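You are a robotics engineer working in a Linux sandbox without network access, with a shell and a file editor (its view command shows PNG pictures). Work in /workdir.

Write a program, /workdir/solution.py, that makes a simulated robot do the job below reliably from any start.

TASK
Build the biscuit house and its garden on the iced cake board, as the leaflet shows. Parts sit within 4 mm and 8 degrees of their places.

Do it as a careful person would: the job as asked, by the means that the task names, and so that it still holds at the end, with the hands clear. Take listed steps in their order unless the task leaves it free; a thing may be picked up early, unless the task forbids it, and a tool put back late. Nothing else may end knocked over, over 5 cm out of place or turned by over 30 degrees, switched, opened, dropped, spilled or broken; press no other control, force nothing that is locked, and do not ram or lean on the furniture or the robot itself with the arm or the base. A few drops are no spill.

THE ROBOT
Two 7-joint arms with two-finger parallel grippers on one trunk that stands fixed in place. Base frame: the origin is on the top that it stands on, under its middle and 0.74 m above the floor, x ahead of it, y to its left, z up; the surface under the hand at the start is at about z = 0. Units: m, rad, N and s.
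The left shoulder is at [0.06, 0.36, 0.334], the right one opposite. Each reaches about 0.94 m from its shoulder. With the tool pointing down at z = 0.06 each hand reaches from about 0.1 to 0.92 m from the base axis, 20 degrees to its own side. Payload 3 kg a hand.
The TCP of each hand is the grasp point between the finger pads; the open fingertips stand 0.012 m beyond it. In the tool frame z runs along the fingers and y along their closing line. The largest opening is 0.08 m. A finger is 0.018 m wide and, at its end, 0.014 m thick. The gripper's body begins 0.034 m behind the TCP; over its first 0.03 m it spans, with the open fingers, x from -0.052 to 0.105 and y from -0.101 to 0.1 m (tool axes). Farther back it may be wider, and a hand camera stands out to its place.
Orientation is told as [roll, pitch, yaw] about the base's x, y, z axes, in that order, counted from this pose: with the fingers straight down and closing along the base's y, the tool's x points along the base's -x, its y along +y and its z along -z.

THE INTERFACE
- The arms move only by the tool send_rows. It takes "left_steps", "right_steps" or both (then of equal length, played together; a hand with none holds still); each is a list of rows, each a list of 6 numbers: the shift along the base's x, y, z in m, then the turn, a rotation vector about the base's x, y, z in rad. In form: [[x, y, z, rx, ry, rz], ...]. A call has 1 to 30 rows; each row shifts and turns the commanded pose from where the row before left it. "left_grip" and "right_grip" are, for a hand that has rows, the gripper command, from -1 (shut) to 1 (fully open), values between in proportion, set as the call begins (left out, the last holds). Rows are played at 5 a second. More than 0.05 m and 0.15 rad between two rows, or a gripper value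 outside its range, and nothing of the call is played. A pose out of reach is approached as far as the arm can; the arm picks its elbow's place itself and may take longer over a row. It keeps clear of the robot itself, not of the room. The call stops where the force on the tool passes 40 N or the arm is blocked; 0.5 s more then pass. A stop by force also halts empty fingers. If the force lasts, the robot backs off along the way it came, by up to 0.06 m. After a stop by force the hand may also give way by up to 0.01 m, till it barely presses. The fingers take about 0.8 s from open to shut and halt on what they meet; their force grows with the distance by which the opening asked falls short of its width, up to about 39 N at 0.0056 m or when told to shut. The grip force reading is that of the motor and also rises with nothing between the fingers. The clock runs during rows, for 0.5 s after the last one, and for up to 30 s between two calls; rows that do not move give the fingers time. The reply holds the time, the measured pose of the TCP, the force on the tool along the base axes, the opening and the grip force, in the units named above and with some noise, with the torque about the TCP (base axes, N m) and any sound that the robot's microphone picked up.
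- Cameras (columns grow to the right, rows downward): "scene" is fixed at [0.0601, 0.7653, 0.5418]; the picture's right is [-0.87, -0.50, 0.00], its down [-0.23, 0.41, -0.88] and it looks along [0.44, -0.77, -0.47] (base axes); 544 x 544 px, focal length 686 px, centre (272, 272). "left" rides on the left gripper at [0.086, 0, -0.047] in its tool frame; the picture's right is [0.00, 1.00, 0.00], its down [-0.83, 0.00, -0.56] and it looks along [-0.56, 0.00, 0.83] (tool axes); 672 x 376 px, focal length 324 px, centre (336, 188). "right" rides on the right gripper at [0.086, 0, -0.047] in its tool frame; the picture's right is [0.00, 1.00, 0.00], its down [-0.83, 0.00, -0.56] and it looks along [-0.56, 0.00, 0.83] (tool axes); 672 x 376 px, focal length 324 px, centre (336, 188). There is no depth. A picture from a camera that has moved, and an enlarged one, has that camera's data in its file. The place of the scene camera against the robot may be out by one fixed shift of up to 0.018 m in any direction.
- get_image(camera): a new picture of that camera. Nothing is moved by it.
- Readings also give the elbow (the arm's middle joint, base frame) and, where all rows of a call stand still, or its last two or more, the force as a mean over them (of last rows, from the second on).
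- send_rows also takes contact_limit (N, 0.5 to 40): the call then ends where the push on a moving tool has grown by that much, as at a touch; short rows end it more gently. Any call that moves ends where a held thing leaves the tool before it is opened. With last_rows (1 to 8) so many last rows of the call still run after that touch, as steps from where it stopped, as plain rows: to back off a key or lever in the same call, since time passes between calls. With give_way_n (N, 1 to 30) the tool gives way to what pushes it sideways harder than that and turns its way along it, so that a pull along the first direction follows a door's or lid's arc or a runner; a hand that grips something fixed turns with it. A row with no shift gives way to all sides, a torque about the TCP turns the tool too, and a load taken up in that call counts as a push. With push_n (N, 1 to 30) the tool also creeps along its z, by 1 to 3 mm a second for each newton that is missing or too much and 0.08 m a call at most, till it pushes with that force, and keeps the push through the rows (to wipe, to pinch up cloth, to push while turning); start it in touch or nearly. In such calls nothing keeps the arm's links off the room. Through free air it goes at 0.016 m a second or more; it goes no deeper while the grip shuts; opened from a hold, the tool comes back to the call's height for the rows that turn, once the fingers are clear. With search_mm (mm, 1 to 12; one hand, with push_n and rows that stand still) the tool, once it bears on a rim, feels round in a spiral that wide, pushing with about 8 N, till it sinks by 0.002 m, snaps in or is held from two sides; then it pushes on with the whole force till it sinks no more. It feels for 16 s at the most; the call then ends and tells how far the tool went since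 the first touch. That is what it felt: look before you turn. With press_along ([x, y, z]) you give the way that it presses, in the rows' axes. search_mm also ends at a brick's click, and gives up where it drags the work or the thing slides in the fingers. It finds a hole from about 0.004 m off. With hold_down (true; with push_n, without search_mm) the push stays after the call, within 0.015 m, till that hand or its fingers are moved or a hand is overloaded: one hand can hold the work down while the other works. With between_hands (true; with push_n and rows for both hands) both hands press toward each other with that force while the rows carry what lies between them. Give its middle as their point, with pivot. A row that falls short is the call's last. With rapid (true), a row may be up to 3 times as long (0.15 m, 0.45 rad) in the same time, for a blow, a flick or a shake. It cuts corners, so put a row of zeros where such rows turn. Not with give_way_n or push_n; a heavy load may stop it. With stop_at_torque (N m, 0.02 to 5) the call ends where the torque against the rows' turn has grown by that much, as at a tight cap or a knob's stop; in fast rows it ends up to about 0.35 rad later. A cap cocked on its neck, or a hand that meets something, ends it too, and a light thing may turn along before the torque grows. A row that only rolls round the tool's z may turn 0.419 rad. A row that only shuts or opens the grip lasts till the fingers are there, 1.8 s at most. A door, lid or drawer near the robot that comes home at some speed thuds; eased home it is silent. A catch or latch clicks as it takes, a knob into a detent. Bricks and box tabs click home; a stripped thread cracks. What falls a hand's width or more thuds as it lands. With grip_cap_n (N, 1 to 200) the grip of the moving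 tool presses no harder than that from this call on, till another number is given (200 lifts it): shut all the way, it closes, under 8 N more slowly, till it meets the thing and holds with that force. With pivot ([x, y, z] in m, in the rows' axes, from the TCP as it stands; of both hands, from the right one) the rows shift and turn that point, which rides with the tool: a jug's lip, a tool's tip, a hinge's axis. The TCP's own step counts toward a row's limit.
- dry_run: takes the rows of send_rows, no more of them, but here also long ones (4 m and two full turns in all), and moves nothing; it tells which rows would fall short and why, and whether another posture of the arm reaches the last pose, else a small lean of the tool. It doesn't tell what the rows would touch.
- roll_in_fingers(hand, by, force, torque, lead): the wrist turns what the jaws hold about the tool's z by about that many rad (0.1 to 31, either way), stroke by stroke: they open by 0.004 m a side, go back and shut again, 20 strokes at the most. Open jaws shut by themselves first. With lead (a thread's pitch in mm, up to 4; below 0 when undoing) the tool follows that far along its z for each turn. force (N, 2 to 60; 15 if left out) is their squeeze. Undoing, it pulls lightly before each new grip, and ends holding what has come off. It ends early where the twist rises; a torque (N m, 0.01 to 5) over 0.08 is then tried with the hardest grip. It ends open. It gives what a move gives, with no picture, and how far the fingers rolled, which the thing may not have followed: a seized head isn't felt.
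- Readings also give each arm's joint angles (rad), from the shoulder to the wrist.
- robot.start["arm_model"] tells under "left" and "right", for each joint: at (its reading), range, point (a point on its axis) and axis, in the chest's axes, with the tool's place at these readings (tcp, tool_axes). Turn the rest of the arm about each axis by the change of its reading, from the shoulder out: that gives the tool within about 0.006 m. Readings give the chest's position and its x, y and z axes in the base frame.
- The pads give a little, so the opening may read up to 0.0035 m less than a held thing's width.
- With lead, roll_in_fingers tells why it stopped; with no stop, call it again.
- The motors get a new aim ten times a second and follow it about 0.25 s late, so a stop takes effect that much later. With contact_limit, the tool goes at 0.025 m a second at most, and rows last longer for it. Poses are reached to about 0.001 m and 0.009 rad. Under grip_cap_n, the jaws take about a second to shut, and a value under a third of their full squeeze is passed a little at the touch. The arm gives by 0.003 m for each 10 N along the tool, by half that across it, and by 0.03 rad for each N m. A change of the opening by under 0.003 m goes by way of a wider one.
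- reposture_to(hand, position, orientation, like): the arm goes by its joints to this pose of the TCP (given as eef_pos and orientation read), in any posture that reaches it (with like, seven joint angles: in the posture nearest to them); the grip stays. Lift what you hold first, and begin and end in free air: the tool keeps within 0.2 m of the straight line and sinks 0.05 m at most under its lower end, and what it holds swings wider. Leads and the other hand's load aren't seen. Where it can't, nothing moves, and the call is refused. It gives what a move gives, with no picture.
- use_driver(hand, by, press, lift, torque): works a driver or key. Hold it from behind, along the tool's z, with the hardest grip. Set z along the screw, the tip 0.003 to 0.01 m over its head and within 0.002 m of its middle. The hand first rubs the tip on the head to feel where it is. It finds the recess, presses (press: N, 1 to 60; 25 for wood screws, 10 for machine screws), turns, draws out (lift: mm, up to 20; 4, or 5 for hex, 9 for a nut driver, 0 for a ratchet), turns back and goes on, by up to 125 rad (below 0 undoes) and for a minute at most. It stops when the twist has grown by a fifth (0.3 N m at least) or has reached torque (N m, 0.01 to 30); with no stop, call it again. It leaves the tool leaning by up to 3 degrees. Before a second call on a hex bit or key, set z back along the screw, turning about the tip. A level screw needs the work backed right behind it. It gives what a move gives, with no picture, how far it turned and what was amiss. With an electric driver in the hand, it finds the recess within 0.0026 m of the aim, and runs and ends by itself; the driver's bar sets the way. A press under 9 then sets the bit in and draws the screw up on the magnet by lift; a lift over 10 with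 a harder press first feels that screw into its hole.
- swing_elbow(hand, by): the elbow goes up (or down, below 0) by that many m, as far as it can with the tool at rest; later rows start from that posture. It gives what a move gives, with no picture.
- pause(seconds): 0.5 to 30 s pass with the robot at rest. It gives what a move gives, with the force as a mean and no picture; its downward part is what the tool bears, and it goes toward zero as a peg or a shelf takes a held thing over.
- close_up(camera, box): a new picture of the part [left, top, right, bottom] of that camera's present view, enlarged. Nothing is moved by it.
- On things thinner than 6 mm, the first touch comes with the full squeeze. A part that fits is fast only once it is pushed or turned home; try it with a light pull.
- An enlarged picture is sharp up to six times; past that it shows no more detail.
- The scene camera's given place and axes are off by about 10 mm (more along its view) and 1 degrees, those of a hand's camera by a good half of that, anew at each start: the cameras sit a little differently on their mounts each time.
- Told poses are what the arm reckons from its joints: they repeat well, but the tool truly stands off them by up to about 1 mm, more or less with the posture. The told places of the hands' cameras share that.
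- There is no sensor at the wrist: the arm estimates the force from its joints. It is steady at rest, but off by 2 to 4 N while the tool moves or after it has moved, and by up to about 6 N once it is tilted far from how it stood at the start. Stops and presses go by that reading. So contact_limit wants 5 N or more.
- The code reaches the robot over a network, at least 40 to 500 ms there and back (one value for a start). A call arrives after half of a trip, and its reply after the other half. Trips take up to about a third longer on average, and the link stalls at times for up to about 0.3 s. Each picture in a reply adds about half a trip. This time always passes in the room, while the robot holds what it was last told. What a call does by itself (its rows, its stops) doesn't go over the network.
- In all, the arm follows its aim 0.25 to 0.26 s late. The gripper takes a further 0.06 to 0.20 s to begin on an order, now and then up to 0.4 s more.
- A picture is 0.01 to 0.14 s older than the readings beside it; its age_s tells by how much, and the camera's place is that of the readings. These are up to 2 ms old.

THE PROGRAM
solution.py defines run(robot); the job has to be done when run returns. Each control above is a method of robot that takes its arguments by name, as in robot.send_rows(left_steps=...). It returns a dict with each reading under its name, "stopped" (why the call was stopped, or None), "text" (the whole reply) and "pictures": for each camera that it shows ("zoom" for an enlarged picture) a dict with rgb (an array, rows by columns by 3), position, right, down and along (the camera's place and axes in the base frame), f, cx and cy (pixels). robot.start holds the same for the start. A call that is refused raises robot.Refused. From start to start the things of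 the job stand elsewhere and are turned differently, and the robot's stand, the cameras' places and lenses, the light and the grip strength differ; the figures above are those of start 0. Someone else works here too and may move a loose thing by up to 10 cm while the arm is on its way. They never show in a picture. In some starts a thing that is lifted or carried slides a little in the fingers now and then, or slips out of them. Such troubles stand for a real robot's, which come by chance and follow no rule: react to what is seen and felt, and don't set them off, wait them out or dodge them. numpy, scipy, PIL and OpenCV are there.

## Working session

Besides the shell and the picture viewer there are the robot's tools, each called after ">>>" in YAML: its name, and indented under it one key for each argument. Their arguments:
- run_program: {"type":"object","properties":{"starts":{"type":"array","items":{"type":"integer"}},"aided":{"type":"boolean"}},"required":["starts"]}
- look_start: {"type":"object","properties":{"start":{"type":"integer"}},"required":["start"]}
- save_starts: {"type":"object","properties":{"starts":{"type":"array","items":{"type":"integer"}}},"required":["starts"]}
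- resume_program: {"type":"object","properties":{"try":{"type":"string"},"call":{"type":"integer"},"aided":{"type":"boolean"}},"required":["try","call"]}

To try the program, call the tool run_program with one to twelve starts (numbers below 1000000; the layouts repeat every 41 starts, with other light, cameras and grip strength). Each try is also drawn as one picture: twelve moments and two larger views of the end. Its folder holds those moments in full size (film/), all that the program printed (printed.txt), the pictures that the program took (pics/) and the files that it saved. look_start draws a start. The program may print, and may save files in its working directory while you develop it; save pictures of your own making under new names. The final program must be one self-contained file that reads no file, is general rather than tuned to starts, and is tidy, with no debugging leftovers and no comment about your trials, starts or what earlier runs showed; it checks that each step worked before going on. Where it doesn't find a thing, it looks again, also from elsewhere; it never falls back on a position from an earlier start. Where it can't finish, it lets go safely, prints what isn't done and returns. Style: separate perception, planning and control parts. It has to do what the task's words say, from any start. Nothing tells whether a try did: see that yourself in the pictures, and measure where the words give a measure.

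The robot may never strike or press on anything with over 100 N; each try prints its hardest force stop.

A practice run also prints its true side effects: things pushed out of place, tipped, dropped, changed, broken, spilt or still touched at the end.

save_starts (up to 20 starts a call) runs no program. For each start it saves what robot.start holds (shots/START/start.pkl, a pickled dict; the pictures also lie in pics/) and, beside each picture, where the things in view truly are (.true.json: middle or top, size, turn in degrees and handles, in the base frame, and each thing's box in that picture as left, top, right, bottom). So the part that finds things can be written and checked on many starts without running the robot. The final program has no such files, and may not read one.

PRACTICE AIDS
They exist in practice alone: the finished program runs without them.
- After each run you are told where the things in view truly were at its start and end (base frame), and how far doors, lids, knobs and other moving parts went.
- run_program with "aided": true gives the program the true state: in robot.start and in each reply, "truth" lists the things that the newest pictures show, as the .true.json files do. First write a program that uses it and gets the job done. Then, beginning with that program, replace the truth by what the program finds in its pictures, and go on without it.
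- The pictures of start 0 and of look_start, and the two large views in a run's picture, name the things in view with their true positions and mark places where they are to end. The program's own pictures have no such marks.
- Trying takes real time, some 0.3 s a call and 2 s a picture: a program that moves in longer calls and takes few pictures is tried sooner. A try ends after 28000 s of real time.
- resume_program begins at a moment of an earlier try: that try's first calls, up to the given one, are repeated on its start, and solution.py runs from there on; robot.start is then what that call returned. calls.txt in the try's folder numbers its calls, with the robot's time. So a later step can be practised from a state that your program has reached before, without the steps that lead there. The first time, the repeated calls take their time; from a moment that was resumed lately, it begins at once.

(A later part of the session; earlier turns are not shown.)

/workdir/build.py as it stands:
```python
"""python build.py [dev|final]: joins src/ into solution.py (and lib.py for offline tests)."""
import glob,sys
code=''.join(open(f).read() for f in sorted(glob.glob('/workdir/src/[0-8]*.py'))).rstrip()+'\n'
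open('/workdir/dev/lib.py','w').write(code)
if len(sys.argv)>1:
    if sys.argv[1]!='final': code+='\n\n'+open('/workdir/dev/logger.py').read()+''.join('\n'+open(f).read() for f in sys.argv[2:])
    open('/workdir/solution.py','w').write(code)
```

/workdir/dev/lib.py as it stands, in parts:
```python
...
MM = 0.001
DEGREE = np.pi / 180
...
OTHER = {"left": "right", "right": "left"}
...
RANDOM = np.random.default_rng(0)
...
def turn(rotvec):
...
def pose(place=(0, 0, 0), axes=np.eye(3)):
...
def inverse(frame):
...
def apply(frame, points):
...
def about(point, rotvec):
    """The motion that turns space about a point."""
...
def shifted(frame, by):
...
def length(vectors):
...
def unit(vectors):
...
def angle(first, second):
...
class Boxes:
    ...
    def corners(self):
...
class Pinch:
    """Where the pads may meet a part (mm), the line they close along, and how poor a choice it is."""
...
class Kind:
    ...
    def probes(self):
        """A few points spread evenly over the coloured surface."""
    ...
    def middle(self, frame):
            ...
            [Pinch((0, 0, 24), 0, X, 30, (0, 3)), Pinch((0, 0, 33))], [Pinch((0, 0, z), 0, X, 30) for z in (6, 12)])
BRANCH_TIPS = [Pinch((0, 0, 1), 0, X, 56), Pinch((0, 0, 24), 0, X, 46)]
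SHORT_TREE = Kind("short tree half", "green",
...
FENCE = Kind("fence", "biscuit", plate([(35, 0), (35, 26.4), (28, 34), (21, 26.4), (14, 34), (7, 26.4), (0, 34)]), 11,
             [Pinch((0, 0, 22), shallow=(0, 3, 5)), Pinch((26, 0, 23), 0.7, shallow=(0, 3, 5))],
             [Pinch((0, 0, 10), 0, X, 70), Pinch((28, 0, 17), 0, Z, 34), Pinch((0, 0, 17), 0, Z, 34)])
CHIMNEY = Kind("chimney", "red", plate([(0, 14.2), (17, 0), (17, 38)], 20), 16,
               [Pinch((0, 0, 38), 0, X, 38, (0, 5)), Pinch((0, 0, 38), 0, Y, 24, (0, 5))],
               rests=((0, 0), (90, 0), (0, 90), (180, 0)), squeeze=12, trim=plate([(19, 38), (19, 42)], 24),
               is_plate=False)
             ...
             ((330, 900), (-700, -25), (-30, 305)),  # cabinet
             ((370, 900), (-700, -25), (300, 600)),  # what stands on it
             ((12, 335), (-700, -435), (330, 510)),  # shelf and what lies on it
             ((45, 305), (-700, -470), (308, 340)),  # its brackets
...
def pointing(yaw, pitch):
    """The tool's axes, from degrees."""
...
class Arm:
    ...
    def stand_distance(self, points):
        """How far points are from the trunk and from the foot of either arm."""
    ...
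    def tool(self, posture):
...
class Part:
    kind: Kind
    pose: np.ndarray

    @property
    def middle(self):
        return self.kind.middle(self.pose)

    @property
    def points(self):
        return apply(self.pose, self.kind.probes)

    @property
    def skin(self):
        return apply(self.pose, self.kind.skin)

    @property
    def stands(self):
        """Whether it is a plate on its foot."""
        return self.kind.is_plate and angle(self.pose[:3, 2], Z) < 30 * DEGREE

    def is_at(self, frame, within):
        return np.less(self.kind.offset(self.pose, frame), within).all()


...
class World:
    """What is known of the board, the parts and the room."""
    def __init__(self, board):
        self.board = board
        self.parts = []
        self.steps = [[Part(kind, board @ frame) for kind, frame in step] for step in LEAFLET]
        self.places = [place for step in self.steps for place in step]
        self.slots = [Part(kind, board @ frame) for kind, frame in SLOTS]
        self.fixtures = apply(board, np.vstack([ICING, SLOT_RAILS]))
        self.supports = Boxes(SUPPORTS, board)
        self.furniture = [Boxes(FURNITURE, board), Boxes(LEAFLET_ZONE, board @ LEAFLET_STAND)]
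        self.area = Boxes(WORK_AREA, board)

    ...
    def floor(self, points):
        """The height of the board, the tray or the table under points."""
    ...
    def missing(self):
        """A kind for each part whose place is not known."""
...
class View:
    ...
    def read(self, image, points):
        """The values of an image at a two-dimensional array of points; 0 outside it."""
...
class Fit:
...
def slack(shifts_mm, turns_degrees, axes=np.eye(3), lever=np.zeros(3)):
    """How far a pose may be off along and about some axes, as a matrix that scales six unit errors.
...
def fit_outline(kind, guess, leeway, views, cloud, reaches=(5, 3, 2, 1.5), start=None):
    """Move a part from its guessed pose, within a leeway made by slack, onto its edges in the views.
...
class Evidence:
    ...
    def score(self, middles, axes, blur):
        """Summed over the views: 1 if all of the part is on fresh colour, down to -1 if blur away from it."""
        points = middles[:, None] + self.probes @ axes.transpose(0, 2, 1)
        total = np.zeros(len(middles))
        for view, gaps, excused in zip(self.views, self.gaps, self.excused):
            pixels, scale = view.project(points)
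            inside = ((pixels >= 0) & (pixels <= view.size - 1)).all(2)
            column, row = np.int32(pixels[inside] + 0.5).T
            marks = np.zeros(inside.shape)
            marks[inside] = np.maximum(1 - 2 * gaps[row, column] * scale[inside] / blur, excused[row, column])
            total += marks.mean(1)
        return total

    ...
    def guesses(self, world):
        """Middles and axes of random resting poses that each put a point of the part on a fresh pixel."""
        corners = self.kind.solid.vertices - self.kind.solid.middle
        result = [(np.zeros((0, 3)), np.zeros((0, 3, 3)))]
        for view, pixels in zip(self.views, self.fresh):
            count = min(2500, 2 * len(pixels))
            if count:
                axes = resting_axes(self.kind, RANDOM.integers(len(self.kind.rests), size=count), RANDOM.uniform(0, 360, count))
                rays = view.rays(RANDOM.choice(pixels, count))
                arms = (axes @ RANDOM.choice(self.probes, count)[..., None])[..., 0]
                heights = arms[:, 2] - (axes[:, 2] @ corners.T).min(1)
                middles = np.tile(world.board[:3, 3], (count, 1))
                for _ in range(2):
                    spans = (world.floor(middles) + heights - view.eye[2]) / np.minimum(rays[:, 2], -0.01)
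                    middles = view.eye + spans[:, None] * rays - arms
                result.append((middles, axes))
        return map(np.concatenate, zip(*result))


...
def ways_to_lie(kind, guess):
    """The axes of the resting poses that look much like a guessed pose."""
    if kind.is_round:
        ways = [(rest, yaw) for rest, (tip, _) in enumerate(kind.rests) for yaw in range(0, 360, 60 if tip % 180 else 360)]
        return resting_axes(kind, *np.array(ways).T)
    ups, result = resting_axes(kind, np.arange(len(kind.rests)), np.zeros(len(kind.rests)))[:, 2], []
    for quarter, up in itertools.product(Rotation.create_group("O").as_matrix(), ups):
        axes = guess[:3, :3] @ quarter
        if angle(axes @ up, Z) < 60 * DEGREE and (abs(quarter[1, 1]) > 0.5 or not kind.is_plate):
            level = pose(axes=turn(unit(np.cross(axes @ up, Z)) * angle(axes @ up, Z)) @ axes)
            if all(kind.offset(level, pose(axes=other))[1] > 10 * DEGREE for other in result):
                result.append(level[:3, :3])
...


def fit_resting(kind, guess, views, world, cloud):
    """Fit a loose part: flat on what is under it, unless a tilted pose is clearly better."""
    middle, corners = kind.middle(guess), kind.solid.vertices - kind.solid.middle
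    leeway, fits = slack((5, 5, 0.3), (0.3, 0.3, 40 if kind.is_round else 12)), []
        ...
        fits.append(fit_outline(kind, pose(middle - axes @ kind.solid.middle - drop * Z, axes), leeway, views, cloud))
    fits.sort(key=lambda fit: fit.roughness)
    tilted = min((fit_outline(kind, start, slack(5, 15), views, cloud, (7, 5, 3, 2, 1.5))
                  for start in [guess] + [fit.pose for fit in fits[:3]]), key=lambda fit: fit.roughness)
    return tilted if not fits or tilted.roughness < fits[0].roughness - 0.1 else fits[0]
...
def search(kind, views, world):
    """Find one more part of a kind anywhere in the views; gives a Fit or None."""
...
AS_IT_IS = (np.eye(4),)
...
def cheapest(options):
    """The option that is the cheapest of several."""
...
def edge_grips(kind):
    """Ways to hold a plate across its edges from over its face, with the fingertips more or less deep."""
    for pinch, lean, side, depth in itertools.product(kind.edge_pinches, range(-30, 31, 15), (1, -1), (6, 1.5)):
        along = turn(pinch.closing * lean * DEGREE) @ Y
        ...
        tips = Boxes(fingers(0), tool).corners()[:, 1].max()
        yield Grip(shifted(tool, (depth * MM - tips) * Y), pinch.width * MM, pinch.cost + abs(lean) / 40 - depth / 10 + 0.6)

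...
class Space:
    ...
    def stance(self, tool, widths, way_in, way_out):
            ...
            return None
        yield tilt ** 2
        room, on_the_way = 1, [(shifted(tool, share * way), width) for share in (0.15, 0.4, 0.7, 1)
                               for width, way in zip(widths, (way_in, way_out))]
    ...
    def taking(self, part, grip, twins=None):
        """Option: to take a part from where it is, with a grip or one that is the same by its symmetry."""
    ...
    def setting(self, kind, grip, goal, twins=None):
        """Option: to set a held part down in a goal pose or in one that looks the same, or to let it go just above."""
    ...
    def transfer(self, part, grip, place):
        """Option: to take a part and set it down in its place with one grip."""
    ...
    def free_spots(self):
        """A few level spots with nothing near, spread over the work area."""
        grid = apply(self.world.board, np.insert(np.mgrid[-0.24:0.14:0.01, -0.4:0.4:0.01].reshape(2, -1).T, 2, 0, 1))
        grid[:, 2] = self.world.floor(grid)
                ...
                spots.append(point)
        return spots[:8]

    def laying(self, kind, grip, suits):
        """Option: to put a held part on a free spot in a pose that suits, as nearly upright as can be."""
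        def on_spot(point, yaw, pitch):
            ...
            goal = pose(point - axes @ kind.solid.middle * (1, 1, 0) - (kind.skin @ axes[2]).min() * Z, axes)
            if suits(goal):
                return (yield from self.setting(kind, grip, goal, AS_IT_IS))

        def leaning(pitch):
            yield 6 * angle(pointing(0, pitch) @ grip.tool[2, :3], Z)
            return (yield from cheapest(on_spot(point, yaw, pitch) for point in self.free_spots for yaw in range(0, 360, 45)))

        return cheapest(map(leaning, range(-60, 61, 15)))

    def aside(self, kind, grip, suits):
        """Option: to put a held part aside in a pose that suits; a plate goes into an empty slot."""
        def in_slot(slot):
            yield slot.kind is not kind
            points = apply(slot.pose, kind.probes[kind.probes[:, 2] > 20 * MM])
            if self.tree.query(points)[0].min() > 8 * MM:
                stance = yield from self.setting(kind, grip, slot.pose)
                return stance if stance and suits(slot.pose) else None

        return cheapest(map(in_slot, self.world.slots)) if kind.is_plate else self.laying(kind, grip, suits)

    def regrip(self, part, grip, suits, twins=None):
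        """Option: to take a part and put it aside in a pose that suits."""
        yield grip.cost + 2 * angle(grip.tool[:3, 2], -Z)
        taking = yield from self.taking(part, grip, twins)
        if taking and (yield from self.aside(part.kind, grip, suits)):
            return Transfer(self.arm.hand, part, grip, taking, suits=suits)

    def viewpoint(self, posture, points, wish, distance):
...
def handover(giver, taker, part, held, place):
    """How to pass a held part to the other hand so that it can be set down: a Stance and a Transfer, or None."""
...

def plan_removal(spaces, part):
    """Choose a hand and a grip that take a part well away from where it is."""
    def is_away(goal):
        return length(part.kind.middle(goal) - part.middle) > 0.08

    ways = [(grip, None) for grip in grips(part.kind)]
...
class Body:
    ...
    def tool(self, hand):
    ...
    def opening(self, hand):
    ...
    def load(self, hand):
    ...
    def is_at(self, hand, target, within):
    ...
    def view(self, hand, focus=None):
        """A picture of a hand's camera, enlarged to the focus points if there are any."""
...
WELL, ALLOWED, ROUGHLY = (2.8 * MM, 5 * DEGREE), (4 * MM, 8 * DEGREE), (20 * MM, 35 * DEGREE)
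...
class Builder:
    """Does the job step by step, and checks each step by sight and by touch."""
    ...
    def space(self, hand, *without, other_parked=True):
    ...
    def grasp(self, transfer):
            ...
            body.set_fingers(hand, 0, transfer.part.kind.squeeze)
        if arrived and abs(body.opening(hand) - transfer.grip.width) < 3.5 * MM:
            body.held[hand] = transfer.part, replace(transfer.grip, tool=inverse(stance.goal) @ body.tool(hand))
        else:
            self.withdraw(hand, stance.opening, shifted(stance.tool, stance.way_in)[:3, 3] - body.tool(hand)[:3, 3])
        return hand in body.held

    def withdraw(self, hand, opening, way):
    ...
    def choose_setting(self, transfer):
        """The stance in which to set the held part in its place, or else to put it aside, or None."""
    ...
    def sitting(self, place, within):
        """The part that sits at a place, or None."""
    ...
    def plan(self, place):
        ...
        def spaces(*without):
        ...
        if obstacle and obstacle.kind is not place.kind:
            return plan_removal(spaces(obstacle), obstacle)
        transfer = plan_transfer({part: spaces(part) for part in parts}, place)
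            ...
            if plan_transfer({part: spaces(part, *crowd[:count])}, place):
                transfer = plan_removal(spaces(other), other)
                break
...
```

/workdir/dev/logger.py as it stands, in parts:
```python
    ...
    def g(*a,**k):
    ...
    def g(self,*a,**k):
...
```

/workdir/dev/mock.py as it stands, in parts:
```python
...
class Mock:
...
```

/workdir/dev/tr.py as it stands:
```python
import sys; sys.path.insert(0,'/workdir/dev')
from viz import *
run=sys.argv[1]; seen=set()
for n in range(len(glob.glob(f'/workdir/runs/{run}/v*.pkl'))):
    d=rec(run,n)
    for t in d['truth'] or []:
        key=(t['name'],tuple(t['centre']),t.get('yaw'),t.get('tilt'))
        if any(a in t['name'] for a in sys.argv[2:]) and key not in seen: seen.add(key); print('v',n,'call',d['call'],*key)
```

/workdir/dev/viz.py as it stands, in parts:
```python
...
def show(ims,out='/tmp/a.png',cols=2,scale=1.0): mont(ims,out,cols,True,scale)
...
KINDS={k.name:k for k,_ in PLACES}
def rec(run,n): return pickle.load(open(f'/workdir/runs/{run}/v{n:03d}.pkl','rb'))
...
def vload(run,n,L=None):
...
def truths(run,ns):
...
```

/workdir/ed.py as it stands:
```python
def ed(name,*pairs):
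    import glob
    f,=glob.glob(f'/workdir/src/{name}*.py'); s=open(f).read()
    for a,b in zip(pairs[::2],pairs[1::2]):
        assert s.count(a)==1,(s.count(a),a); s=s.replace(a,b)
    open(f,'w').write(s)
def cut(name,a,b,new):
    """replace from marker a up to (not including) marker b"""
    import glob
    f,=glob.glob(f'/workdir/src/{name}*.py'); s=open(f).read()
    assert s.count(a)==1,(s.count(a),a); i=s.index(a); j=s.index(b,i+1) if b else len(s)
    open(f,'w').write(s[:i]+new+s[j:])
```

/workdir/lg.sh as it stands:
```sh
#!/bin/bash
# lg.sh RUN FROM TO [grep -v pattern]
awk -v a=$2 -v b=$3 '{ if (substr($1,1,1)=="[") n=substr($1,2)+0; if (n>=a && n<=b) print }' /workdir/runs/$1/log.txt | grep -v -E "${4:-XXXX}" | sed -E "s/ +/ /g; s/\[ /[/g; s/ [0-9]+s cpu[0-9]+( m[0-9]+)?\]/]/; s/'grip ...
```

View /tmp/a.png

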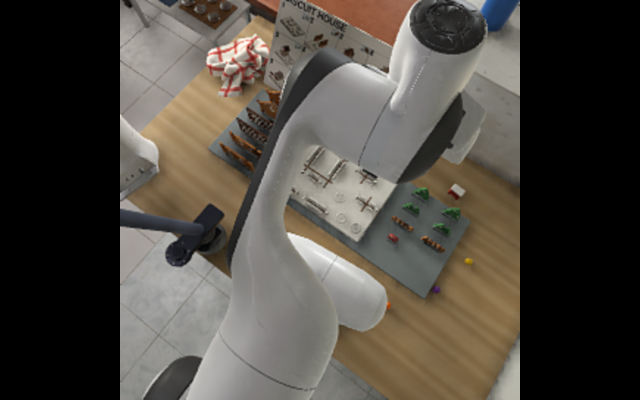

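```bash
cd /workdir && cat > /tmp/e.py <<'E'
from ed import *
ed('10','''             ((370, 900), (-700, -25), (300, 600)),  # what stands on it
''','''             ((355, 900), (-700, -25), (300, 1500)),  # what stands on it and hangs over it
             ((-1000, 1000), (-700, -290), (860, 1500)),  # high shelves
''','# shelf and what lies on it','# low shelf and what lies on it')
E
python - < /tmp/e.py; python build.py; python dev/slides.py 023 2>&1 | cut -c1-200; ./lg.sh 023_start7 294 320 "view|repost" 170 | head -24; echo; ./lg.sh 023_start7 375 386 "view|repost" 200;  echo; ./lg.sh 023_start21 489 510 "view|repost" 170 | head -14
```

```text
023_start21 191 roof 11mm 1d
023_start25 93 wall 3mm 1d
023_start28 
023_start35 291 short 3mm 1d; 293 short 3mm 1d
023_start38 
023_start39 192 roof 12mm 0d; 281 short 8mm 2d
023_start7 169 door 3mm 0d
[295] rows right 6 [0.1 -7.1 -25.2 -4.2 -1.6 0.3] -> [0.4152, -0.3333, 0.0908] [-0.002, 0.265, 1.565] F [-0.1, -0.2, 0.7] w 0.022 0.1 
[296] rows right 22 [0.3 -10. -37.6 1.7 2.2 1.3] {lim: 7} -> [0.4151, -0.3436, 0.0534] [-0.002, 0.265, 1.567] F [1.6, -1.4, 0.9] w 0.022 0.1 
[297] rows right 9 [0. 0. 0. 0. 0. 0.] {cap: 15, 'right_grip': -1.0} -> [0.4153, -0.3444, 0.0533] [-0.002, 0.265, 1.567] F [0.4, -1.4, 0.6] w 0.0046 13.5 
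[298] !! take it slipped out of the fingers
[298] !! advance it slipped out of the fingers
[298] >> advance short tree half 1
[298] >> seek 
[306] fit_resting short tree half [415.6 -337.9 9.7] [0. -0.1 -90.6] sup 0.94 n 265 rough 0.26 doubt 0.56
[306] search short tree half [415.6 -337.9 9.7] [0. -0.1 -90.6] sup 0.94 n 265 rough 0.26 doubt 0.56
[306] >> take right [415.6 -337.9 9.7] [0. -0.1 -90.6] grip [1. 0. 40.] tool [-0. 30. 89.] q [0.3 0.2 -0.2 2.7 -1. 0.6 -0.4]
[307] rows right 4 [0. 0. 0. 0. 0. 0.] {cap: 15, 'right_grip': -0.45} -> [0.3547, -0.2829, 0.2226] [0.003, -0.012, -0.783] F [1.0, 1.4, 0.1] w 0.0217 0.1 
[307] >> come_to right [415.6 -336.3 49.3] [-0. 30. 89.] goal [415.6 -337.9 9.7] [0. -0.1 -90.6]
[311] rows right 6 [0.3 -13.3 -22. -0.8 -0.4 -3.6] -> [0.4162, -0.317, 0.0832] [-0.003, 0.525, 1.557] F [1.4, 0.3, 0.7] w 0.0217 0.1 
[312] rows right 22 [-0.5 -19.7 -34. -0.8 2.1 -0.1] {lim: 7} -> [0.4163, -0.3368, 0.05] [0.007, 0.523, 1.562] F [0.8, -1.0, 1.3] w 0.0217 0.1 
[313] rows right 9 [0. 0. 0. 0. 0. 0.] {cap: 15, 'right_grip': -1.0} -> [0.4163, -0.3368, 0.0499] [0.007, 0.523, 1.562] F [0.2, -1.5, 0.9] w 0.0042 15.1 
[314] rows right 12 [-0.6 0.2 59.3 -3. -6.6 -0.1] -> [0.4151, -0.3372, 0.1092] [-0.003, 0.525, 1.557] F [1.6, -0.9, 0.2] w 0.0042 14.7 
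[314] >> come_to right [351.1 -118.4 62.8] [0. 30. 90.] goal [350.5 -119.8 22.5] [0. 0. -90.]
[319] track short tree half [82, 83] [351.1 -119.8 78.2] [-0.3 0.3 -90.6] sup 0.99 n 104 rough 0.12 doubt 1.12 moved [-0.4 0.1 -0.4] [-0.4 0.4 -0.8]
[320] rows right 8 [-0.8 0.2 -38.7 -5.5 -5. 10.2] -> [0.3508, -0.1181, 0.0806] [0.007, 0.524, 1.585] F [1.9, -3.0, 1.3] w 0.0042 15.2 

[376] rows right 6 [0.3 -13.7 -22. 3.7 3.4 -1.3] -> [0.3612, -0.2179, 0.0708] [0.014, 0.527, 1.576] F [-0.5, -0.8, 1.2] w 0.0224 0.0 
[377] rows right 22 [-0.5 -19.1 -34.1 -3.3 -2.8 0.2] {lim: 7} -> [0.3616, -0.2376, 0.0355] [0.014, 0.527, 1.576] F [0.7, 0.0, 0.2] w 0.0224 0.0 
[378] rows right 9 [0. 0. 0. 0. 0. 0.] {cap: 15, 'right_grip': -1.0} -> [0.3605, -0.2377, 0.0353] [0.009, 0.529, 1.572] F [-1.5, 0.3, 1.9] w 0.0179 15.3 
[379] rows right 4 [0. 0. 0. 0. 0. 0.] {cap: 15, 'right_grip': -0.45} -> [0.362, -0.2376, 0.0351] [0.009, 0.529, 1.572] F [0.2, -1.5, 0.6] w 0.022 0.0 
[380] rows right 14 [0.7 33.6 57.5 0. 0. 0. ] -> [0.3629, -0.2037, 0.0928] [0.007, 0.529, 1.572] F [0.4, -1.0, -0.9] w 0.022 0.1 
[384] track fence [97, 98] [360.9 -240. 9.3] [0.4 0.2 90. ] sup 1.00 n 134 rough 0.08 doubt 0.84 moved [-0.2 -0.6 -0.2] [-0.2 -0.2 0. ]
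[384] !! take the fingers did not get round it
[384] !! advance the fingers did not get round it
[384] >> advance fence 2
[384] >> take left [360.9 -240. 9.3] [0.4 0.2 90. ] grip [27. 0. 26.] tool [-0. 15. -90.] q [1.1 1. 0.1 1.3 -0.2 1.1 -0.3]
[385] rows left 4 [0. 0. 0. 0. 0. 0.] {cap: 15, 'left_grip': -0.45} -> [0.4889, -0.0185, 0.1937] [0.0, -0.541, -2.096] F [1.3, 0.5, 0.0] w 0.022 0.1 
[385] >> come_to left [361.1 -266.7 35.3] [-0. 15. -90.] goal [360.9 -240. 9.3] [0.4 0.2 90. ]

[489] rows right 6 [-5.9 0.1 -25.6 -1.8 0.7 -1.3] -> [0.5322, -0.5874, 0.0553] [0.0, 0.262, 0.255] F [0.3, 1.0, 0.6] w 0.0335 0.1 
[490] rows right 22 [-9.8 -2.7 -37.2 0.1 1.2 1.2] {lim: 7} -> [0.5235, -0.5898, 0.0182] [0.0, 0.26, 0.255] F [0.7, 0.7, 1.0] w 0.0335 0.0 
[491] rows right 9 [0. 0. 0. 0. 0. 0.] {cap: 5, 'right_grip': -1.0} -> [0.5236, -0.5898, 0.0184] [0.0, 0.26, 0.255] F [0.9, 0.6, 0.3] w 0.0166 5.4 
[492] rows right 8 [-1.2 -0.3 39.7 -0.3 3.1 1.2] -> [0.5234, -0.5895, 0.0581] [-0.002, 0.267, 0.255] F [0.7, 0.2, -1.0] w 0.0166 5.3 
[492] >> come_to right [317.5 -248.4 41.7] [-0. 15. -120.] goal [319.4 -245.1 22.8] [0. 0. -135.1]
[493] !! come_to it slipped out of the fingers
[493] !! advance it slipped out of the fingers
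[493] >> advance purple gumdrop 2
[493] >> seek 
[506] fit_resting yellow gumdrop [538. -559.4 9.6] [96. -0. -49.3] sup 0.96 n 188 rough 0.30 doubt 0.52
[506] search yellow gumdrop [538. -559.4 9.6] [96. -0. -49.3] sup 0.96 n 188 rough 0.30 doubt 0.52
[510] track tall tree half [130, 131] [349.3 -320.2 22.8] [-0. 0.1 -0. ] sup 0.98 n 202 rough 0.09 doubt 0.81 moved [-0.3 0.2 -0.1] [0.1 0.1 0.1]
```

```bash
cd /workdir && cat dev/viz.py; python - <<'E'
import pickle
d=pickle.load(open('/workdir/runs/023_start25/v100.pkl','rb')); print([t for t in d['truth'] if 'short' in t['name']])
E
python dev/tr.py 019_start37 roof | tail -2; sed -n 40,215p src/00_head.py | grep -E "^def |^class |    def "
```

```text
import numpy as np, cv2, sys
sys.path.insert(0,'/workdir'); sys.path.insert(0,'/workdir/dev')
from lib import *
from mont import mont
def draw(view, items, cloud=np.zeros((0,3)), k=2, reach=1.2e-3):
    im=cv2.resize(np.clip(view.rgb*1.25,0,255).astype('u1'),None,fx=k,fy=k,interpolation=cv2.INTER_CUBIC)
    for it in items:
        kind,frame=it[:2]
        p,o,d,f,t=borders(view,kind,frame,reach,it[2] if len(it)>2 else cloud)
        if not len(p): continue
        for u,ff,dd,tt in zip((view.project(p)[0]+.5)*k-.5,f,d,t):
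            c=(0,255,255) if ff and abs(dd)<reach else (255,0,255) if tt else (0,0,255)
            cv2.circle(im,tuple(int(round(x)) for x in u),1,c,-1)
    return im
def show(ims,out='/tmp/a.png',cols=2,scale=1.0): mont(ims,out,cols,True,scale)
def fmt(T): return '%s %s'%((T[:3,3]*1e3).round(1),Rotation.from_matrix(T[:3,:3]).as_euler('xyz',degrees=True).round(1))
def ff(f): return 'None' if f is None else '%s sup %.2f n %d rough %.2f doubt %.2f'%(fmt(f.pose),f.support,f.count,f.roughness,f.doubt*1e3)
import pickle,glob
KINDS={k.name:k for k,_ in PLACES}
def rec(run,n): return pickle.load(open(f'/workdir/runs/{run}/v{n:03d}.pkl','rb'))
import tri,functools
@functools.lru_cache
def start0():
    s=tri.start(0); s.pop('pictures'); return s
def mklens(d):
    a=Arm(start0(),d['hand']); a.offsets=d.get('offsets',np.zeros(7)); return Lens(a,d['mount'],d['gains'])
def lenses(run):
    L={}
    for f in sorted(glob.glob(f'/workdir/runs/{run}/v*.pkl'))[::-1]:
        d=pickle.load(open(f,'rb')); L.setdefault(d['hand'],mklens(d))
        if len(L)==2: return L
def vload(run,n,L=None):
    d=rec(run,n); p=d['picture']; p['rgb']=cv2.imdecode(p['rgb'],1)
    v=View(p,L[d['hand']] if L else mklens(d),d['q'],d['balls'].astype(float)); v.d=d; v.n=n; return v
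def truths(run,ns):
    T={}
    for n in ns:
        for t in rec(run,n)['truth'] or []: T[t['name'],tuple(t['centre'])]=t
    return list(T.values())
[{'name': 'short tree half', 'centre': [0.423, -0.069, 0.047], 'size': [0.056, 0.006, 0.048], 'yaw': -90.0, 'tilt': 0, 'foot_top_z': [0.023, 0.071]}, {'name': 'short tree half', 'centre': [0.412, -0.12, 0.031], 'size': [0.056, 0.006, 0.048], 'yaw': 141.0, 'tilt': 102, 'foot_top_z': [0.022, 0.04]}]
v 61 call 220 biscuit roof (0.389, 0.086, 0.101) -180.0 50
v 64 call 236 biscuit roof (0.379, 0.362, 0.019) -92.0 90
def turn(rotvec):
def turn_vector(matrix):
def pose(place=(0, 0, 0), axes=np.eye(3)):
def spot(x, y, z=0, yaw=0):
def inverse(frame):
def apply(frame, points):
def about(point, rotvec):
def shifted(frame, by):
def difference(start, end):
def length(vectors):
def unit(vectors):
def angle(first, second):
def balls(points, radius):
def along_lines(starts, ends, spacing):
class Solid:
    def __init__(self, vertices, faces):
    def skin(self):
    def outline(self, eye):
        def seen(places):
def prism(outline, thickness):
def plate(right_half, thickness=6):
def lathe(profile, sides):
class Boxes:
    def __init__(self, limits, frame=np.eye(4)):
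    def distance(self, points):
    def corners(self):
    def skin(self, spacing=GRAIN):
```

```bash
cd /workdir && cat > dev/seeks.py <<'E'
"""replay the searches for dropped plates"""
import sys,re,time; sys.path.insert(0,'/workdir/dev')
from viz import *
def events(run):
    L=open(f'/workdir/runs/{run}/log.txt').read().split('\n'); out=[]; kind=None
    for i,l in enumerate(L):
        if m:=re.search(r'>> advance (.*) \d+$',l): kind=m[1]
        if '>> seek' in l and 'slipped' in L[i-2]:
            vs=[]
            for k in L[i+1:]:
                if 'search ' in k: break
                if m:=re.search(r'view (\d+) ',k): vs.append(int(m[1]))
            if vs: out.append((int(l[1:].split()[0]),vs))
    return out
def world(d):
    W=World(d['board']); W.parts=[Part(KINDS[a],T) for a,T in d['parts']]; return W
def lost(run,vs,W,kind):
    T=[t for t in truths(run,vs) if kind.name in t['name']]
    T=[t for t in T if min([length(p.middle-t['centre']) for p in W.parts if p.kind is kind]+[1])>.005]
    return T[0] if T else None
if __name__=='__main__':
  for f in sorted(sum([glob.glob(f'/workdir/runs/{a}*') for a in sys.argv[1:]],[])):
    run=f.split('/')[-1]
    for call,vs in events(run):
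        V=[vload(run,n) for n in vs]; W=world(V[0].d)
        for kind in W.missing():
            t=lost(run,vs,W,kind)
            if not t or not kind.is_plate: continue
            t0=time.time(); fit=search(kind,V,W)
            err=fit and (length(kind.middle(fit.pose)-t['centre'])*1e3,min(abs(angle((fit.pose@tw)[:3,2],Z)/DEGREE-t['tilt']) for tw in kind.twins))
            ok=fit and err[0]<3.5 and err[1]<6
            print(('.' if ok else '\n%s %d %s %s %s tilt %d: %s %s '%(run,call,vs[:1],kind.name,t['centre'],t['tilt'],fit and 'err %.0f %.0f sup %.2f n %d'%(*err,fit.support,fit.count),'%.0fs'%(time.time()-t0))),end='',flush=True)
E
python dev/seeks.py 022
```

```text
.
022_start12 145 [47] gable [0.442, 0.345, 0.022] tilt 86: None 2s ....
022_start15 93 [33] wall [0.295, 0.297, 0.025] tilt 114: None 1s 
022_start15 223 [80] wall [0.295, 0.297, 0.025] tilt 114: None 0s .
022_start15 357 [128] wall [0.295, 0.297, 0.025] tilt 114: None 0s 
022_start15 357 [128] short tree half [0.386, -0.164, 0.045] tilt 69: err 6 31 sup 0.68 n 198 1s 
022_start17 71 [28] wall [0.236, 0.085, 0.039] tilt 9: err 53 82 sup 0.95 n 881 3s .
022_start17 179 [55] wall [0.286, 0.076, 0.025] tilt 90: err 25 55 sup 0.68 n 440 1s .
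022_start17 358 [97] short tree half [0.423, -0.345, 0.043] tilt 116: err 5 105 sup 0.70 n 211 1s ..
022_start3 333 [85] short tree half [0.384, -0.274, 0.021] tilt 71: err 8 54 sup 0.70 n 110 1s 
022_start3 356 [90] short tree half [0.384, -0.275, 0.021] tilt 73: err 49 68 sup 0.61 n 82 1s 
```

```bash
cd /workdir && cat > /tmp/v.py <<'E'
import sys; sys.path.insert(0,'/workdir/dev')
from viz import *
ims=[]
for run,ns in eval(sys.argv[1]):
    ims+=[cv2.imdecode(rec(run,n)['picture']['rgb'],1)[20:330,150:520] for n in ns]
show(ims,cols=4,scale=float(sys.argv[2]))
E
python /tmp/v.py "[('022_start12',range(47,51)),('022_start15',range(33,37)),('022_start17',range(55,59)),('022_start3',range(85,89))]" 0.9
```

```text
(no output)
```

View /tmp/a.png

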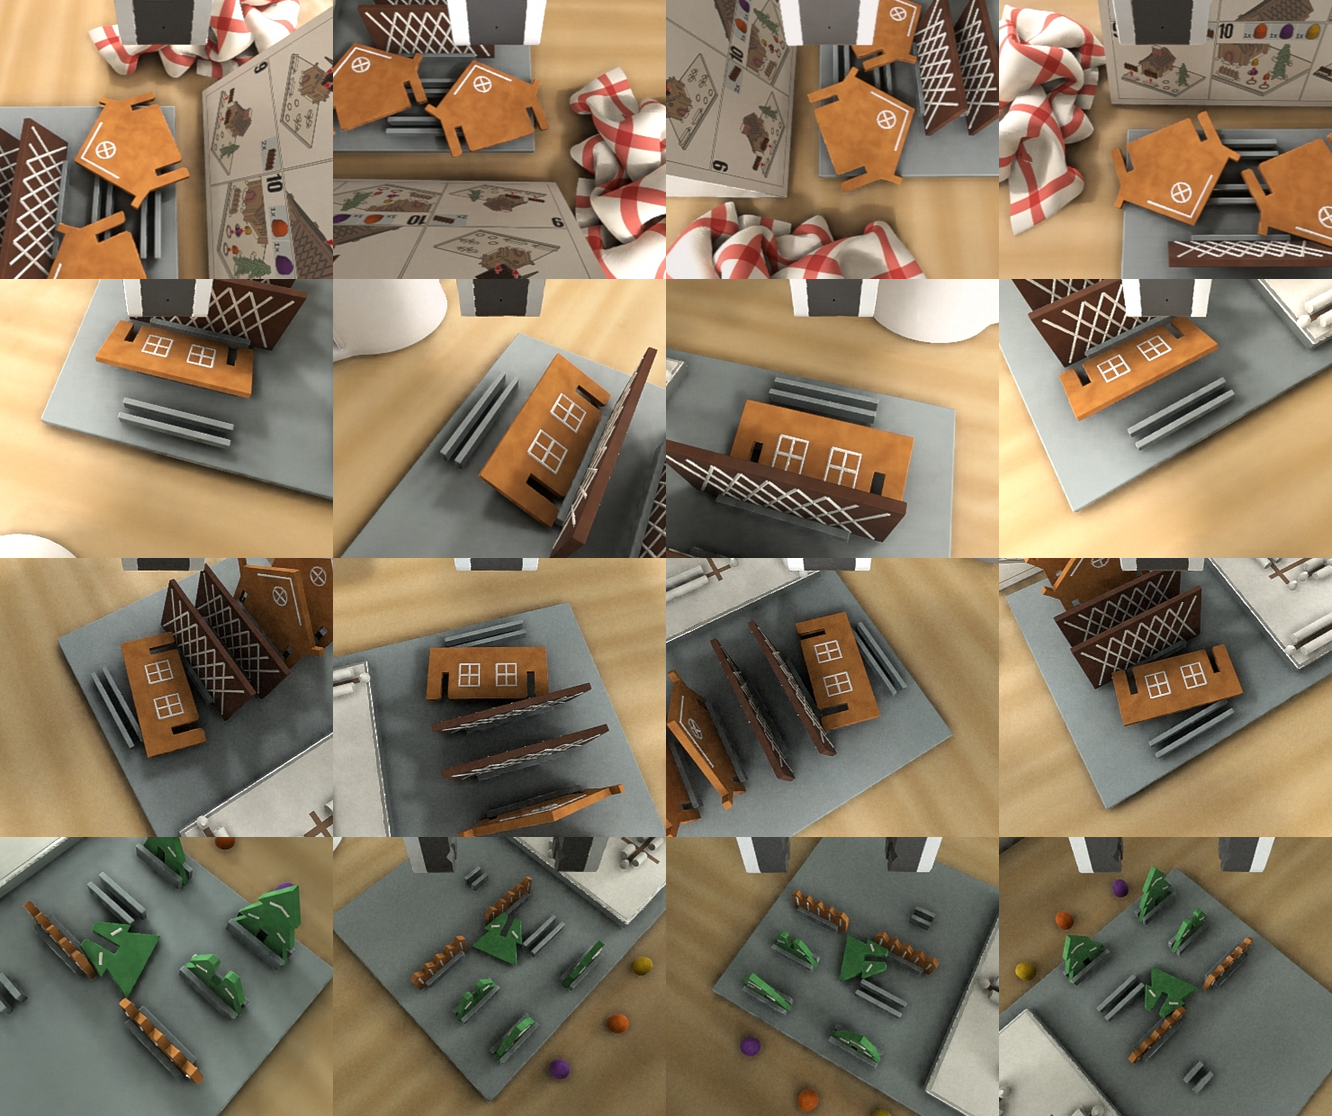

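```bash
cd /workdir && cat > /tmp/e.py <<'E'
from ed import *
ed('30','''        """Summed over the views: 1 if all of the part is on fresh colour, down to -1 if blur away from it."""''',
'''        """Summed over the views: 1 if all of the part is on fresh colour, down to -1 if blur away from it.

        A plate counts for less where it is seen edge on.
        """''',
'''            total += marks.mean(1)
''','''            facing = np.abs((unit(middles - view.eye) * axes[..., 1]).sum(1)) if self.kind.is_plate else 1
            total += marks.mean(1) * (0.25 + 0.75 * facing)
''',
'''        """Middles and axes of random resting poses that each put a point of the part on a fresh pixel."""''',
'''        """Middles and axes of random resting poses that each put a point of the part on a fresh pixel.

        Some of them are tilted or raised, as on top of something.
        """''',
'''            count = min(2500, 2 * len(pixels))''','''            count = min(3500, 3 * len(pixels))''',
'''                rays = view.rays(RANDOM.choice(pixels, count))
''','''                odd = RANDOM.normal(size=(count, 4)) * (RANDOM.random((count, 1)) < 0.3)
                axes = axes @ turn(odd[:, :3] * (0.5, 0.3, 0.2))
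                rays = view.rays(RANDOM.choice(pixels, count))
''',
'heights = arms[:, 2] - (axes[:, 2] @ corners.T).min(1)','heights = arms[:, 2] - (axes[:, 2] @ corners.T).min(1) + 0.02 * odd[:, 3] ** 2',
'if angle(axes @ up, Z) < 60 * DEGREE and (abs(quarter[1, 1]) > 0.5 or not kind.is_plate):','if angle(axes @ up, Z) < 60 * DEGREE:',
'''def fit_resting(kind, guess, views, world, cloud):
    """Fit a loose part: flat on what is under it, unless a tilted pose is clearly better."""
''','''def fit_fallen(kind, guess, views, cloud):
    """Fit a plate that is in about the guessed plane, however it is turned in that."""
    starts = [guess @ about(kind.probes.mean(0), spin * DEGREE * Y) for spin in range(0, 360, 20)]
    for reaches in ((9, 6, 3), (5, 3, 2, 1.5)):
        fits = sorted((fit_outline(kind, start, slack(5, 15), views, cloud, reaches) for start in starts), key=Fit.rank)
        starts = [fit.pose for fit in fits[:4]]
    return fits[0]


def fit_resting(kind, guess, views, world, cloud):
    """Fit a loose part: flat on what is under it, unless a tilted pose is clearly better."""
    if kind.is_plate:
        return fit_fallen(kind, guess, views, cloud)
''','fits.sort(key=lambda fit: fit.roughness)','fits.sort(key=Fit.rank)','for fit in fits[:3]]), key=lambda fit: fit.roughness)','for fit in fits[:3]]), key=Fit.rank)',
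'''    @property
    def support(self):''','''    def rank(self):
        return self.roughness

    @property
    def support(self):''')
E
python - < /tmp/e.py; python build.py; python dev/seeks.py 022 023 019_start37
```

```text
.......
022_start15 93 [33] wall [0.295, 0.297, 0.025] tilt 114: err 2 49 sup 0.94 n 627 3s 
022_start15 223 [80] wall [0.295, 0.297, 0.025] tilt 114: None 0s .
022_start15 357 [128] wall [0.295, 0.297, 0.025] tilt 114: None 0s .
022_start17 71 [28] wall [0.236, 0.085, 0.039] tilt 9: err 53 82 sup 0.94 n 878 3s .......
022_start3 356 [90] short tree half [0.384, -0.275, 0.021] tilt 73: err 51 26 sup 0.89 n 466 2s ..
```

```bash
cd /workdir && cat > /tmp/e.py <<'E'
from ed import *
ed('30','''    def rank(self):
        return self.roughness

''','','fits.sort(key=Fit.rank)','fits.sort(key=lambda fit: fit.roughness)','for fit in fits[:3]]), key=Fit.rank)','for fit in fits[:3]]), key=lambda fit: fit.roughness)',
'''        fits = sorted((fit_outline(kind, start, slack(5, 15), views, cloud, reaches) for start in starts), key=Fit.rank)
''','''        fits = [fit_outline(kind, start, slack(5, 15), views, cloud, reaches) for start in starts]
        fits.sort(key=lambda fit: fit.count * (fit.roughness - 1))
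''')
E
python - < /tmp/e.py; python build.py; python - <<'E'
import re
s=open('/workdir/dev/seeks.py').read()
s=s.replace("    return T[0] if T else None","    return T").replace("t0=time.time(); fit=search(kind,V,W)","t0=time.time(); fit=search(kind,V,W); t=min(t,key=lambda t:length(kind.middle(fit.pose)-t['centre']) if fit else 0)")
open('/workdir/dev/seeks.py','w').write(s)
E
python dev/seeks.py 022 023 019_start37; ls dev
```

```text
........
022_start15 223 [80] wall [0.295, 0.297, 0.025] tilt 114: None 0s .
022_start15 357 [128] wall [0.295, 0.297, 0.025] tilt 114: None 0s ............base0.py
brute.py
col.py
drop.py
evalstock.py
fitboard.py
flat.py
g0.pkl
kin0.py
lib.py
logger.py
loose.py
mock.py
mont.py
only.py
plans.py
prof.py
refus.py
room.py
rowerr.py
seeks.py
slides.py
stress.py
tr.py
tri.py
tv.py
viz.py
why.py
```

```bash
cd /workdir && cat > /tmp/e.py <<'E'
from ed import *
ed('10','[Pinch((0, 0, 22), shallow=(0, 3, 5)), Pinch((26, 0, 23), 0.7, shallow=(0, 3, 5))]','[Pinch((0, 0, 24), shallow=(0, 3)), Pinch((26, 0, 25), 0.7, shallow=(0, 3))]',
'Pinch((0, 0, 1), 0, X, 56), Pinch((0, 0, 24), 0, X, 46)','Pinch((0, 0, 3), 0, X, 54), Pinch((0, 0, 26), 0, X, 44)')
ed('60','abs(body.opening(hand) - transfer.grip.width) < 3.5 * MM','abs(body.opening(hand) - transfer.grip.width) < 3 * MM + 0.05 * transfer.grip.width',
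'''        else:
            self.withdraw(hand, stance.opening, shifted(''','''        else:
            self.world.misgrips.append(stance.tool)
            self.withdraw(hand, stance.opening, shifted(''',
'return plan_removal(spaces(obstacle), obstacle)','return plan_removal(spaces(obstacle), obstacle, place)',
'transfer = plan_removal(spaces(other), other)','transfer = plan_removal(spaces(other), other, part)')
ed('30','''        self.parts = []
''','''        self.parts = []
        self.misgrips = []  # tool poses in which the fingers did not get hold of a part
''')
ed('40','(1, -1), (6, 1.5)):','(1, -1), (6, 1.5, 0)):',
'pinch.cost + abs(lean) / 40 - depth / 10 + 0.6)','pinch.cost + (2 + abs(lean) / 6) / (2 + depth))',
'''        yield tilt ** 2
''','''        yield tilt ** 2 + sum(np.abs(tool - other).max() < 0.2 and length((tool - other)[:, 3]) < 0.01
                              for other in self.world.misgrips)
''',
'np.mgrid[-0.24:0.14:0.01, -0.4:0.4:0.01]','np.mgrid[-0.24:0.14:0.01, -0.4:0.5:0.01]',
'''"""A few level spots with nothing near, spread over the work area."""''','''"""Level spots with nothing near, spread over the work area from its middle outward."""''',
'return spots[:8]','return spots',
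'''            if suits(goal):
                return (yield from self.setting(kind, grip, goal, AS_IT_IS))
''','''            points = apply(goal, kind.probes)
            room = min(self.tree.query(points)[0].min(), self.world.room(points).min(), self.arm.stand_distance(points).min())
            if room > 0.012 and (self.world.floor(points) == point[2]).all() and suits(goal):
                return (yield from self.setting(kind, grip, goal, AS_IT_IS))
''',
'''            return (yield from cheapest(on_spot(point, yaw, pitch) for point in self.free_spots for yaw in range(0, 360, 45)))
''','''            spots = self.free_spots[:20 if kind.is_plate else 8]
            return (yield from cheapest(on_spot(point, yaw, pitch) for point in spots for yaw in range(0, 360, 45)))
''')
cut('40','    def aside(self','    def regrip(','''    def aside(self, kind, grip, suits):
        """Option: to put a held part aside in a pose that suits; a plate goes into an empty slot, or else on its foot."""
        def in_slot(slot):
            yield slot.kind is not kind
            points = apply(slot.pose, kind.probes[kind.probes[:, 2] > 20 * MM])
            if self.tree.query(points)[0].min() > 8 * MM:
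                stance = yield from self.setting(kind, grip, slot.pose)
                return stance if stance and suits(slot.pose) else None

        def on_its_foot():
            yield 4
            return (yield from self.laying(kind, grip, suits, 5 * DEGREE))

        if kind.is_plate:
            return cheapest([*map(in_slot, self.world.slots), on_its_foot()])
        return self.laying(kind, grip, suits)

''')
ed('40','def laying(self, kind, grip, suits):','def laying(self, kind, grip, suits, most_tilt=np.pi):',
'''            yield 6 * angle(pointing(0, pitch) @ grip.tool[2, :3], Z)
''','''            yield 6 * tilts[pitch]
''','''        return cheapest(map(leaning, range(-60, 61, 15)))
''','''        tilts = {pitch: angle(pointing(0, pitch) @ grip.tool[2, :3], Z) for pitch in range(-60, 61, 15)}
        return cheapest(leaning(pitch) for pitch in tilts if tilts[pitch] <= most_tilt)
''',
'''def plan_removal(spaces, part):
    """Choose a hand and a grip that take a part well away from where it is."""
    def is_away(goal):
        return length(part.kind.middle(goal) - part.middle) > 0.08
''','''def plan_removal(spaces, part, *others):
    """Choose a hand and a grip that take a part well away from where it is, and from others."""
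    def is_away(goal):
        return all(length(part.kind.middle(goal) - one.middle) > 0.05 + part.kind.radius + one.kind.radius
                   for one in (part, *others))
''')
E
python - < /tmp/e.py; python build.py; cat > dev/fallen.py <<'E'
"""collect fallen-plate cases from runs (collect RUN...), and plan their recovery (plan [idx...])"""
import sys,re,time,os; sys.path.insert(0,'/workdir/dev')
from plans import *
import seeks,lib
F='/workdir/dev/fallen.pkl'; C=pickle.load(open(F,'rb')) if os.path.exists(F) else {}
def build(key):
    board,parts=C[key]; b=Builder(Mock(int(key[0].split('start')[1])%41)); W=b.world=World(board); W.parts=[Part(KINDS[a],T) for a,T in parts]; p=W.parts[-1]
    # tidy the rest: earlier parts in their places, later ones in their slots
    idx=max(i for i,pl in enumerate(W.places) if pl.kind is p.kind); free=[pl for pl in W.places if pl.kind is p.kind and not b.sitting(pl,ROUGHLY)] or [W.places[idx]]; pl=min(free,key=lambda q:length(q.middle-p.middle))
    W.parts=[q for q in W.parts if not q.kind.is_plate and (q.kind is not CHIMNEY or idx<7)]+[Part(q.kind,q.pose) for q in W.places[:idx+1] if q is not pl]+[Part(s.kind,s.pose) for s in W.slots if s.kind not in [q.kind for q in W.places[:idx+1]]]+[p]
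    b.confirm=lambda *a:None
    return b,W,p,pl
def solve(b,W,p,pl):
    log=[]; t=time.time()
    for k in range(7):
        plan=b.plan(pl)
        if not plan: log.append('NOPLAN'); break
        q=plan.part; g=replace(plan.grip,tool=inverse(plan.taking.goal)@plan.taking.tool); b.body.held[plan.hand]=q,g; st=b.choose_setting(plan); m=None
        if not st:
            m=handover(b.space(plan.hand),b.space(OTHER[plan.hand],q),q,g,plan.place); b.body.held.clear()
            if not m: log.append('NOHANDOVER'); break
            b.body.held[m[1].hand]=q,m[1].grip; st=b.choose_setting(m[1])
        b.body.held.clear()
        if not st: log.append('NOSET'); break
        q.pose=st.goal; done=q.is_at(pl.pose,WELL)
        log.append('%s%s%s;'%(plan.hand[0],' edge%s lean%d'%((g.tool[:3,3]*1e3).round(),min(angle(g.tool[:3,2],Y),angle(g.tool[:3,2],-Y))/DEGREE+.5) if m else '','' if done else ' %s>%s'%(q.kind.name[:5],st.goal[:2,3].round(2))))
        if done: break
    return '%.0fs '%(time.time()-t)+' '.join(log)
if __name__=='__main__':
  if sys.argv[1]=='collect':
    for f in sorted(sum([glob.glob(f'/workdir/runs/{a}*') for a in sys.argv[2:]],[])):
        run=f.split('/')[-1]
        for call,vs in seeks.events(run):
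            V=[vload(run,n) for n in vs]; W=seeks.world(V[0].d)
            for kind in set(W.missing()):
                if kind.is_plate and (fit:=search(kind,V,W)) and fit.support>.8: C[run,call]=W.board,V[0].d['parts']+[(kind.name,fit.pose)]
    pickle.dump(C,open(F,'wb')); print(len(C))
  else:
    K=list(C)
    for i in eval(sys.argv[2]):
        if i>=len(K): break
        b,W,p,pl=build(K[i]); print(i,p.kind.name[:5],(apply(inverse(W.board),p.middle)*1e3).round(),'tilt %d'%(angle(p.pose[:3,2],Z)/DEGREE),solve(b,W,p,pl),flush=True)
E
python dev/fallen.py collect 022 023 019_start37; (timeout 500 python dev/fallen.py plan "range(0,99,2)" > /tmp/f0 2>&1 &) ; timeout 500 python dev/fallen.py plan "range(1,99,2)" > /tmp/f1 2>&1; sort -n /tmp/f0 /tmp/f1
```

```text
21
0 roof [ 22. 367.  -4.] tilt 90 14s l;
1 gable [ 62. 217.   2.] tilt 90 35s r roof>[ 0.19 -0.  ]; r roof>[0.18 0.2 ]; l edge[-56.  10.  30.] lean0;
2 gable [ 85. 350.  -1.] tilt 86 8s NOPLAN
3 door [ -56. -197.    9.] tilt 1 1s r;
4 short [  72. -295.   11.] tilt 0 0s l;
5 tall  [ 122. -329.   36.] tilt 0 0s r;
6 tall  [  92. -235.   24.] tilt 0 0s l;
7 wall [-59. 302.   1.] tilt 114 3s NOPLAN
8 door [ -23. -187.    9.] tilt 1 1s r;
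9 short [  32. -160.   21.] tilt 69 1s l;
10 wall [-69. 290.   2.] tilt 90 6s l edge[-55.  12.  29.] lean30;
11 wall [-189.  306.  -19.] tilt 92 6s r edge[-14.  12.  29.] lean0;
12 wall [-69. 281.   2.] tilt 90 5s l edge[-52.  12.  29.] lean20;
13 short [  40. -325.   -3.] tilt 108 11s r edge[ 0. 12.  2.] lean15 short>[0.38 0.09]; l;
14 short [  68. -140.   20.] tilt 116 24s NOPLAN
15 wall [-72. 365.  15.] tilt 0 0s r;
16 gable [ 60. 237.  37.] tilt 0 0s l;
17 short [  29. -270.   -2.] tilt 69 20s l fence>[0.38 0.28]; r edge[-0. 12. 27.] lean12;
18 short [  79. -281.   -4.] tilt 99 10s l edge[ 0. 14. 28.] lean22;
19 short [  58. -116.    7.] tilt 100 4s l edge[ 0. 11.  3.] lean0;
20 short [  60. -333.   10.] tilt 0 1s r;
```

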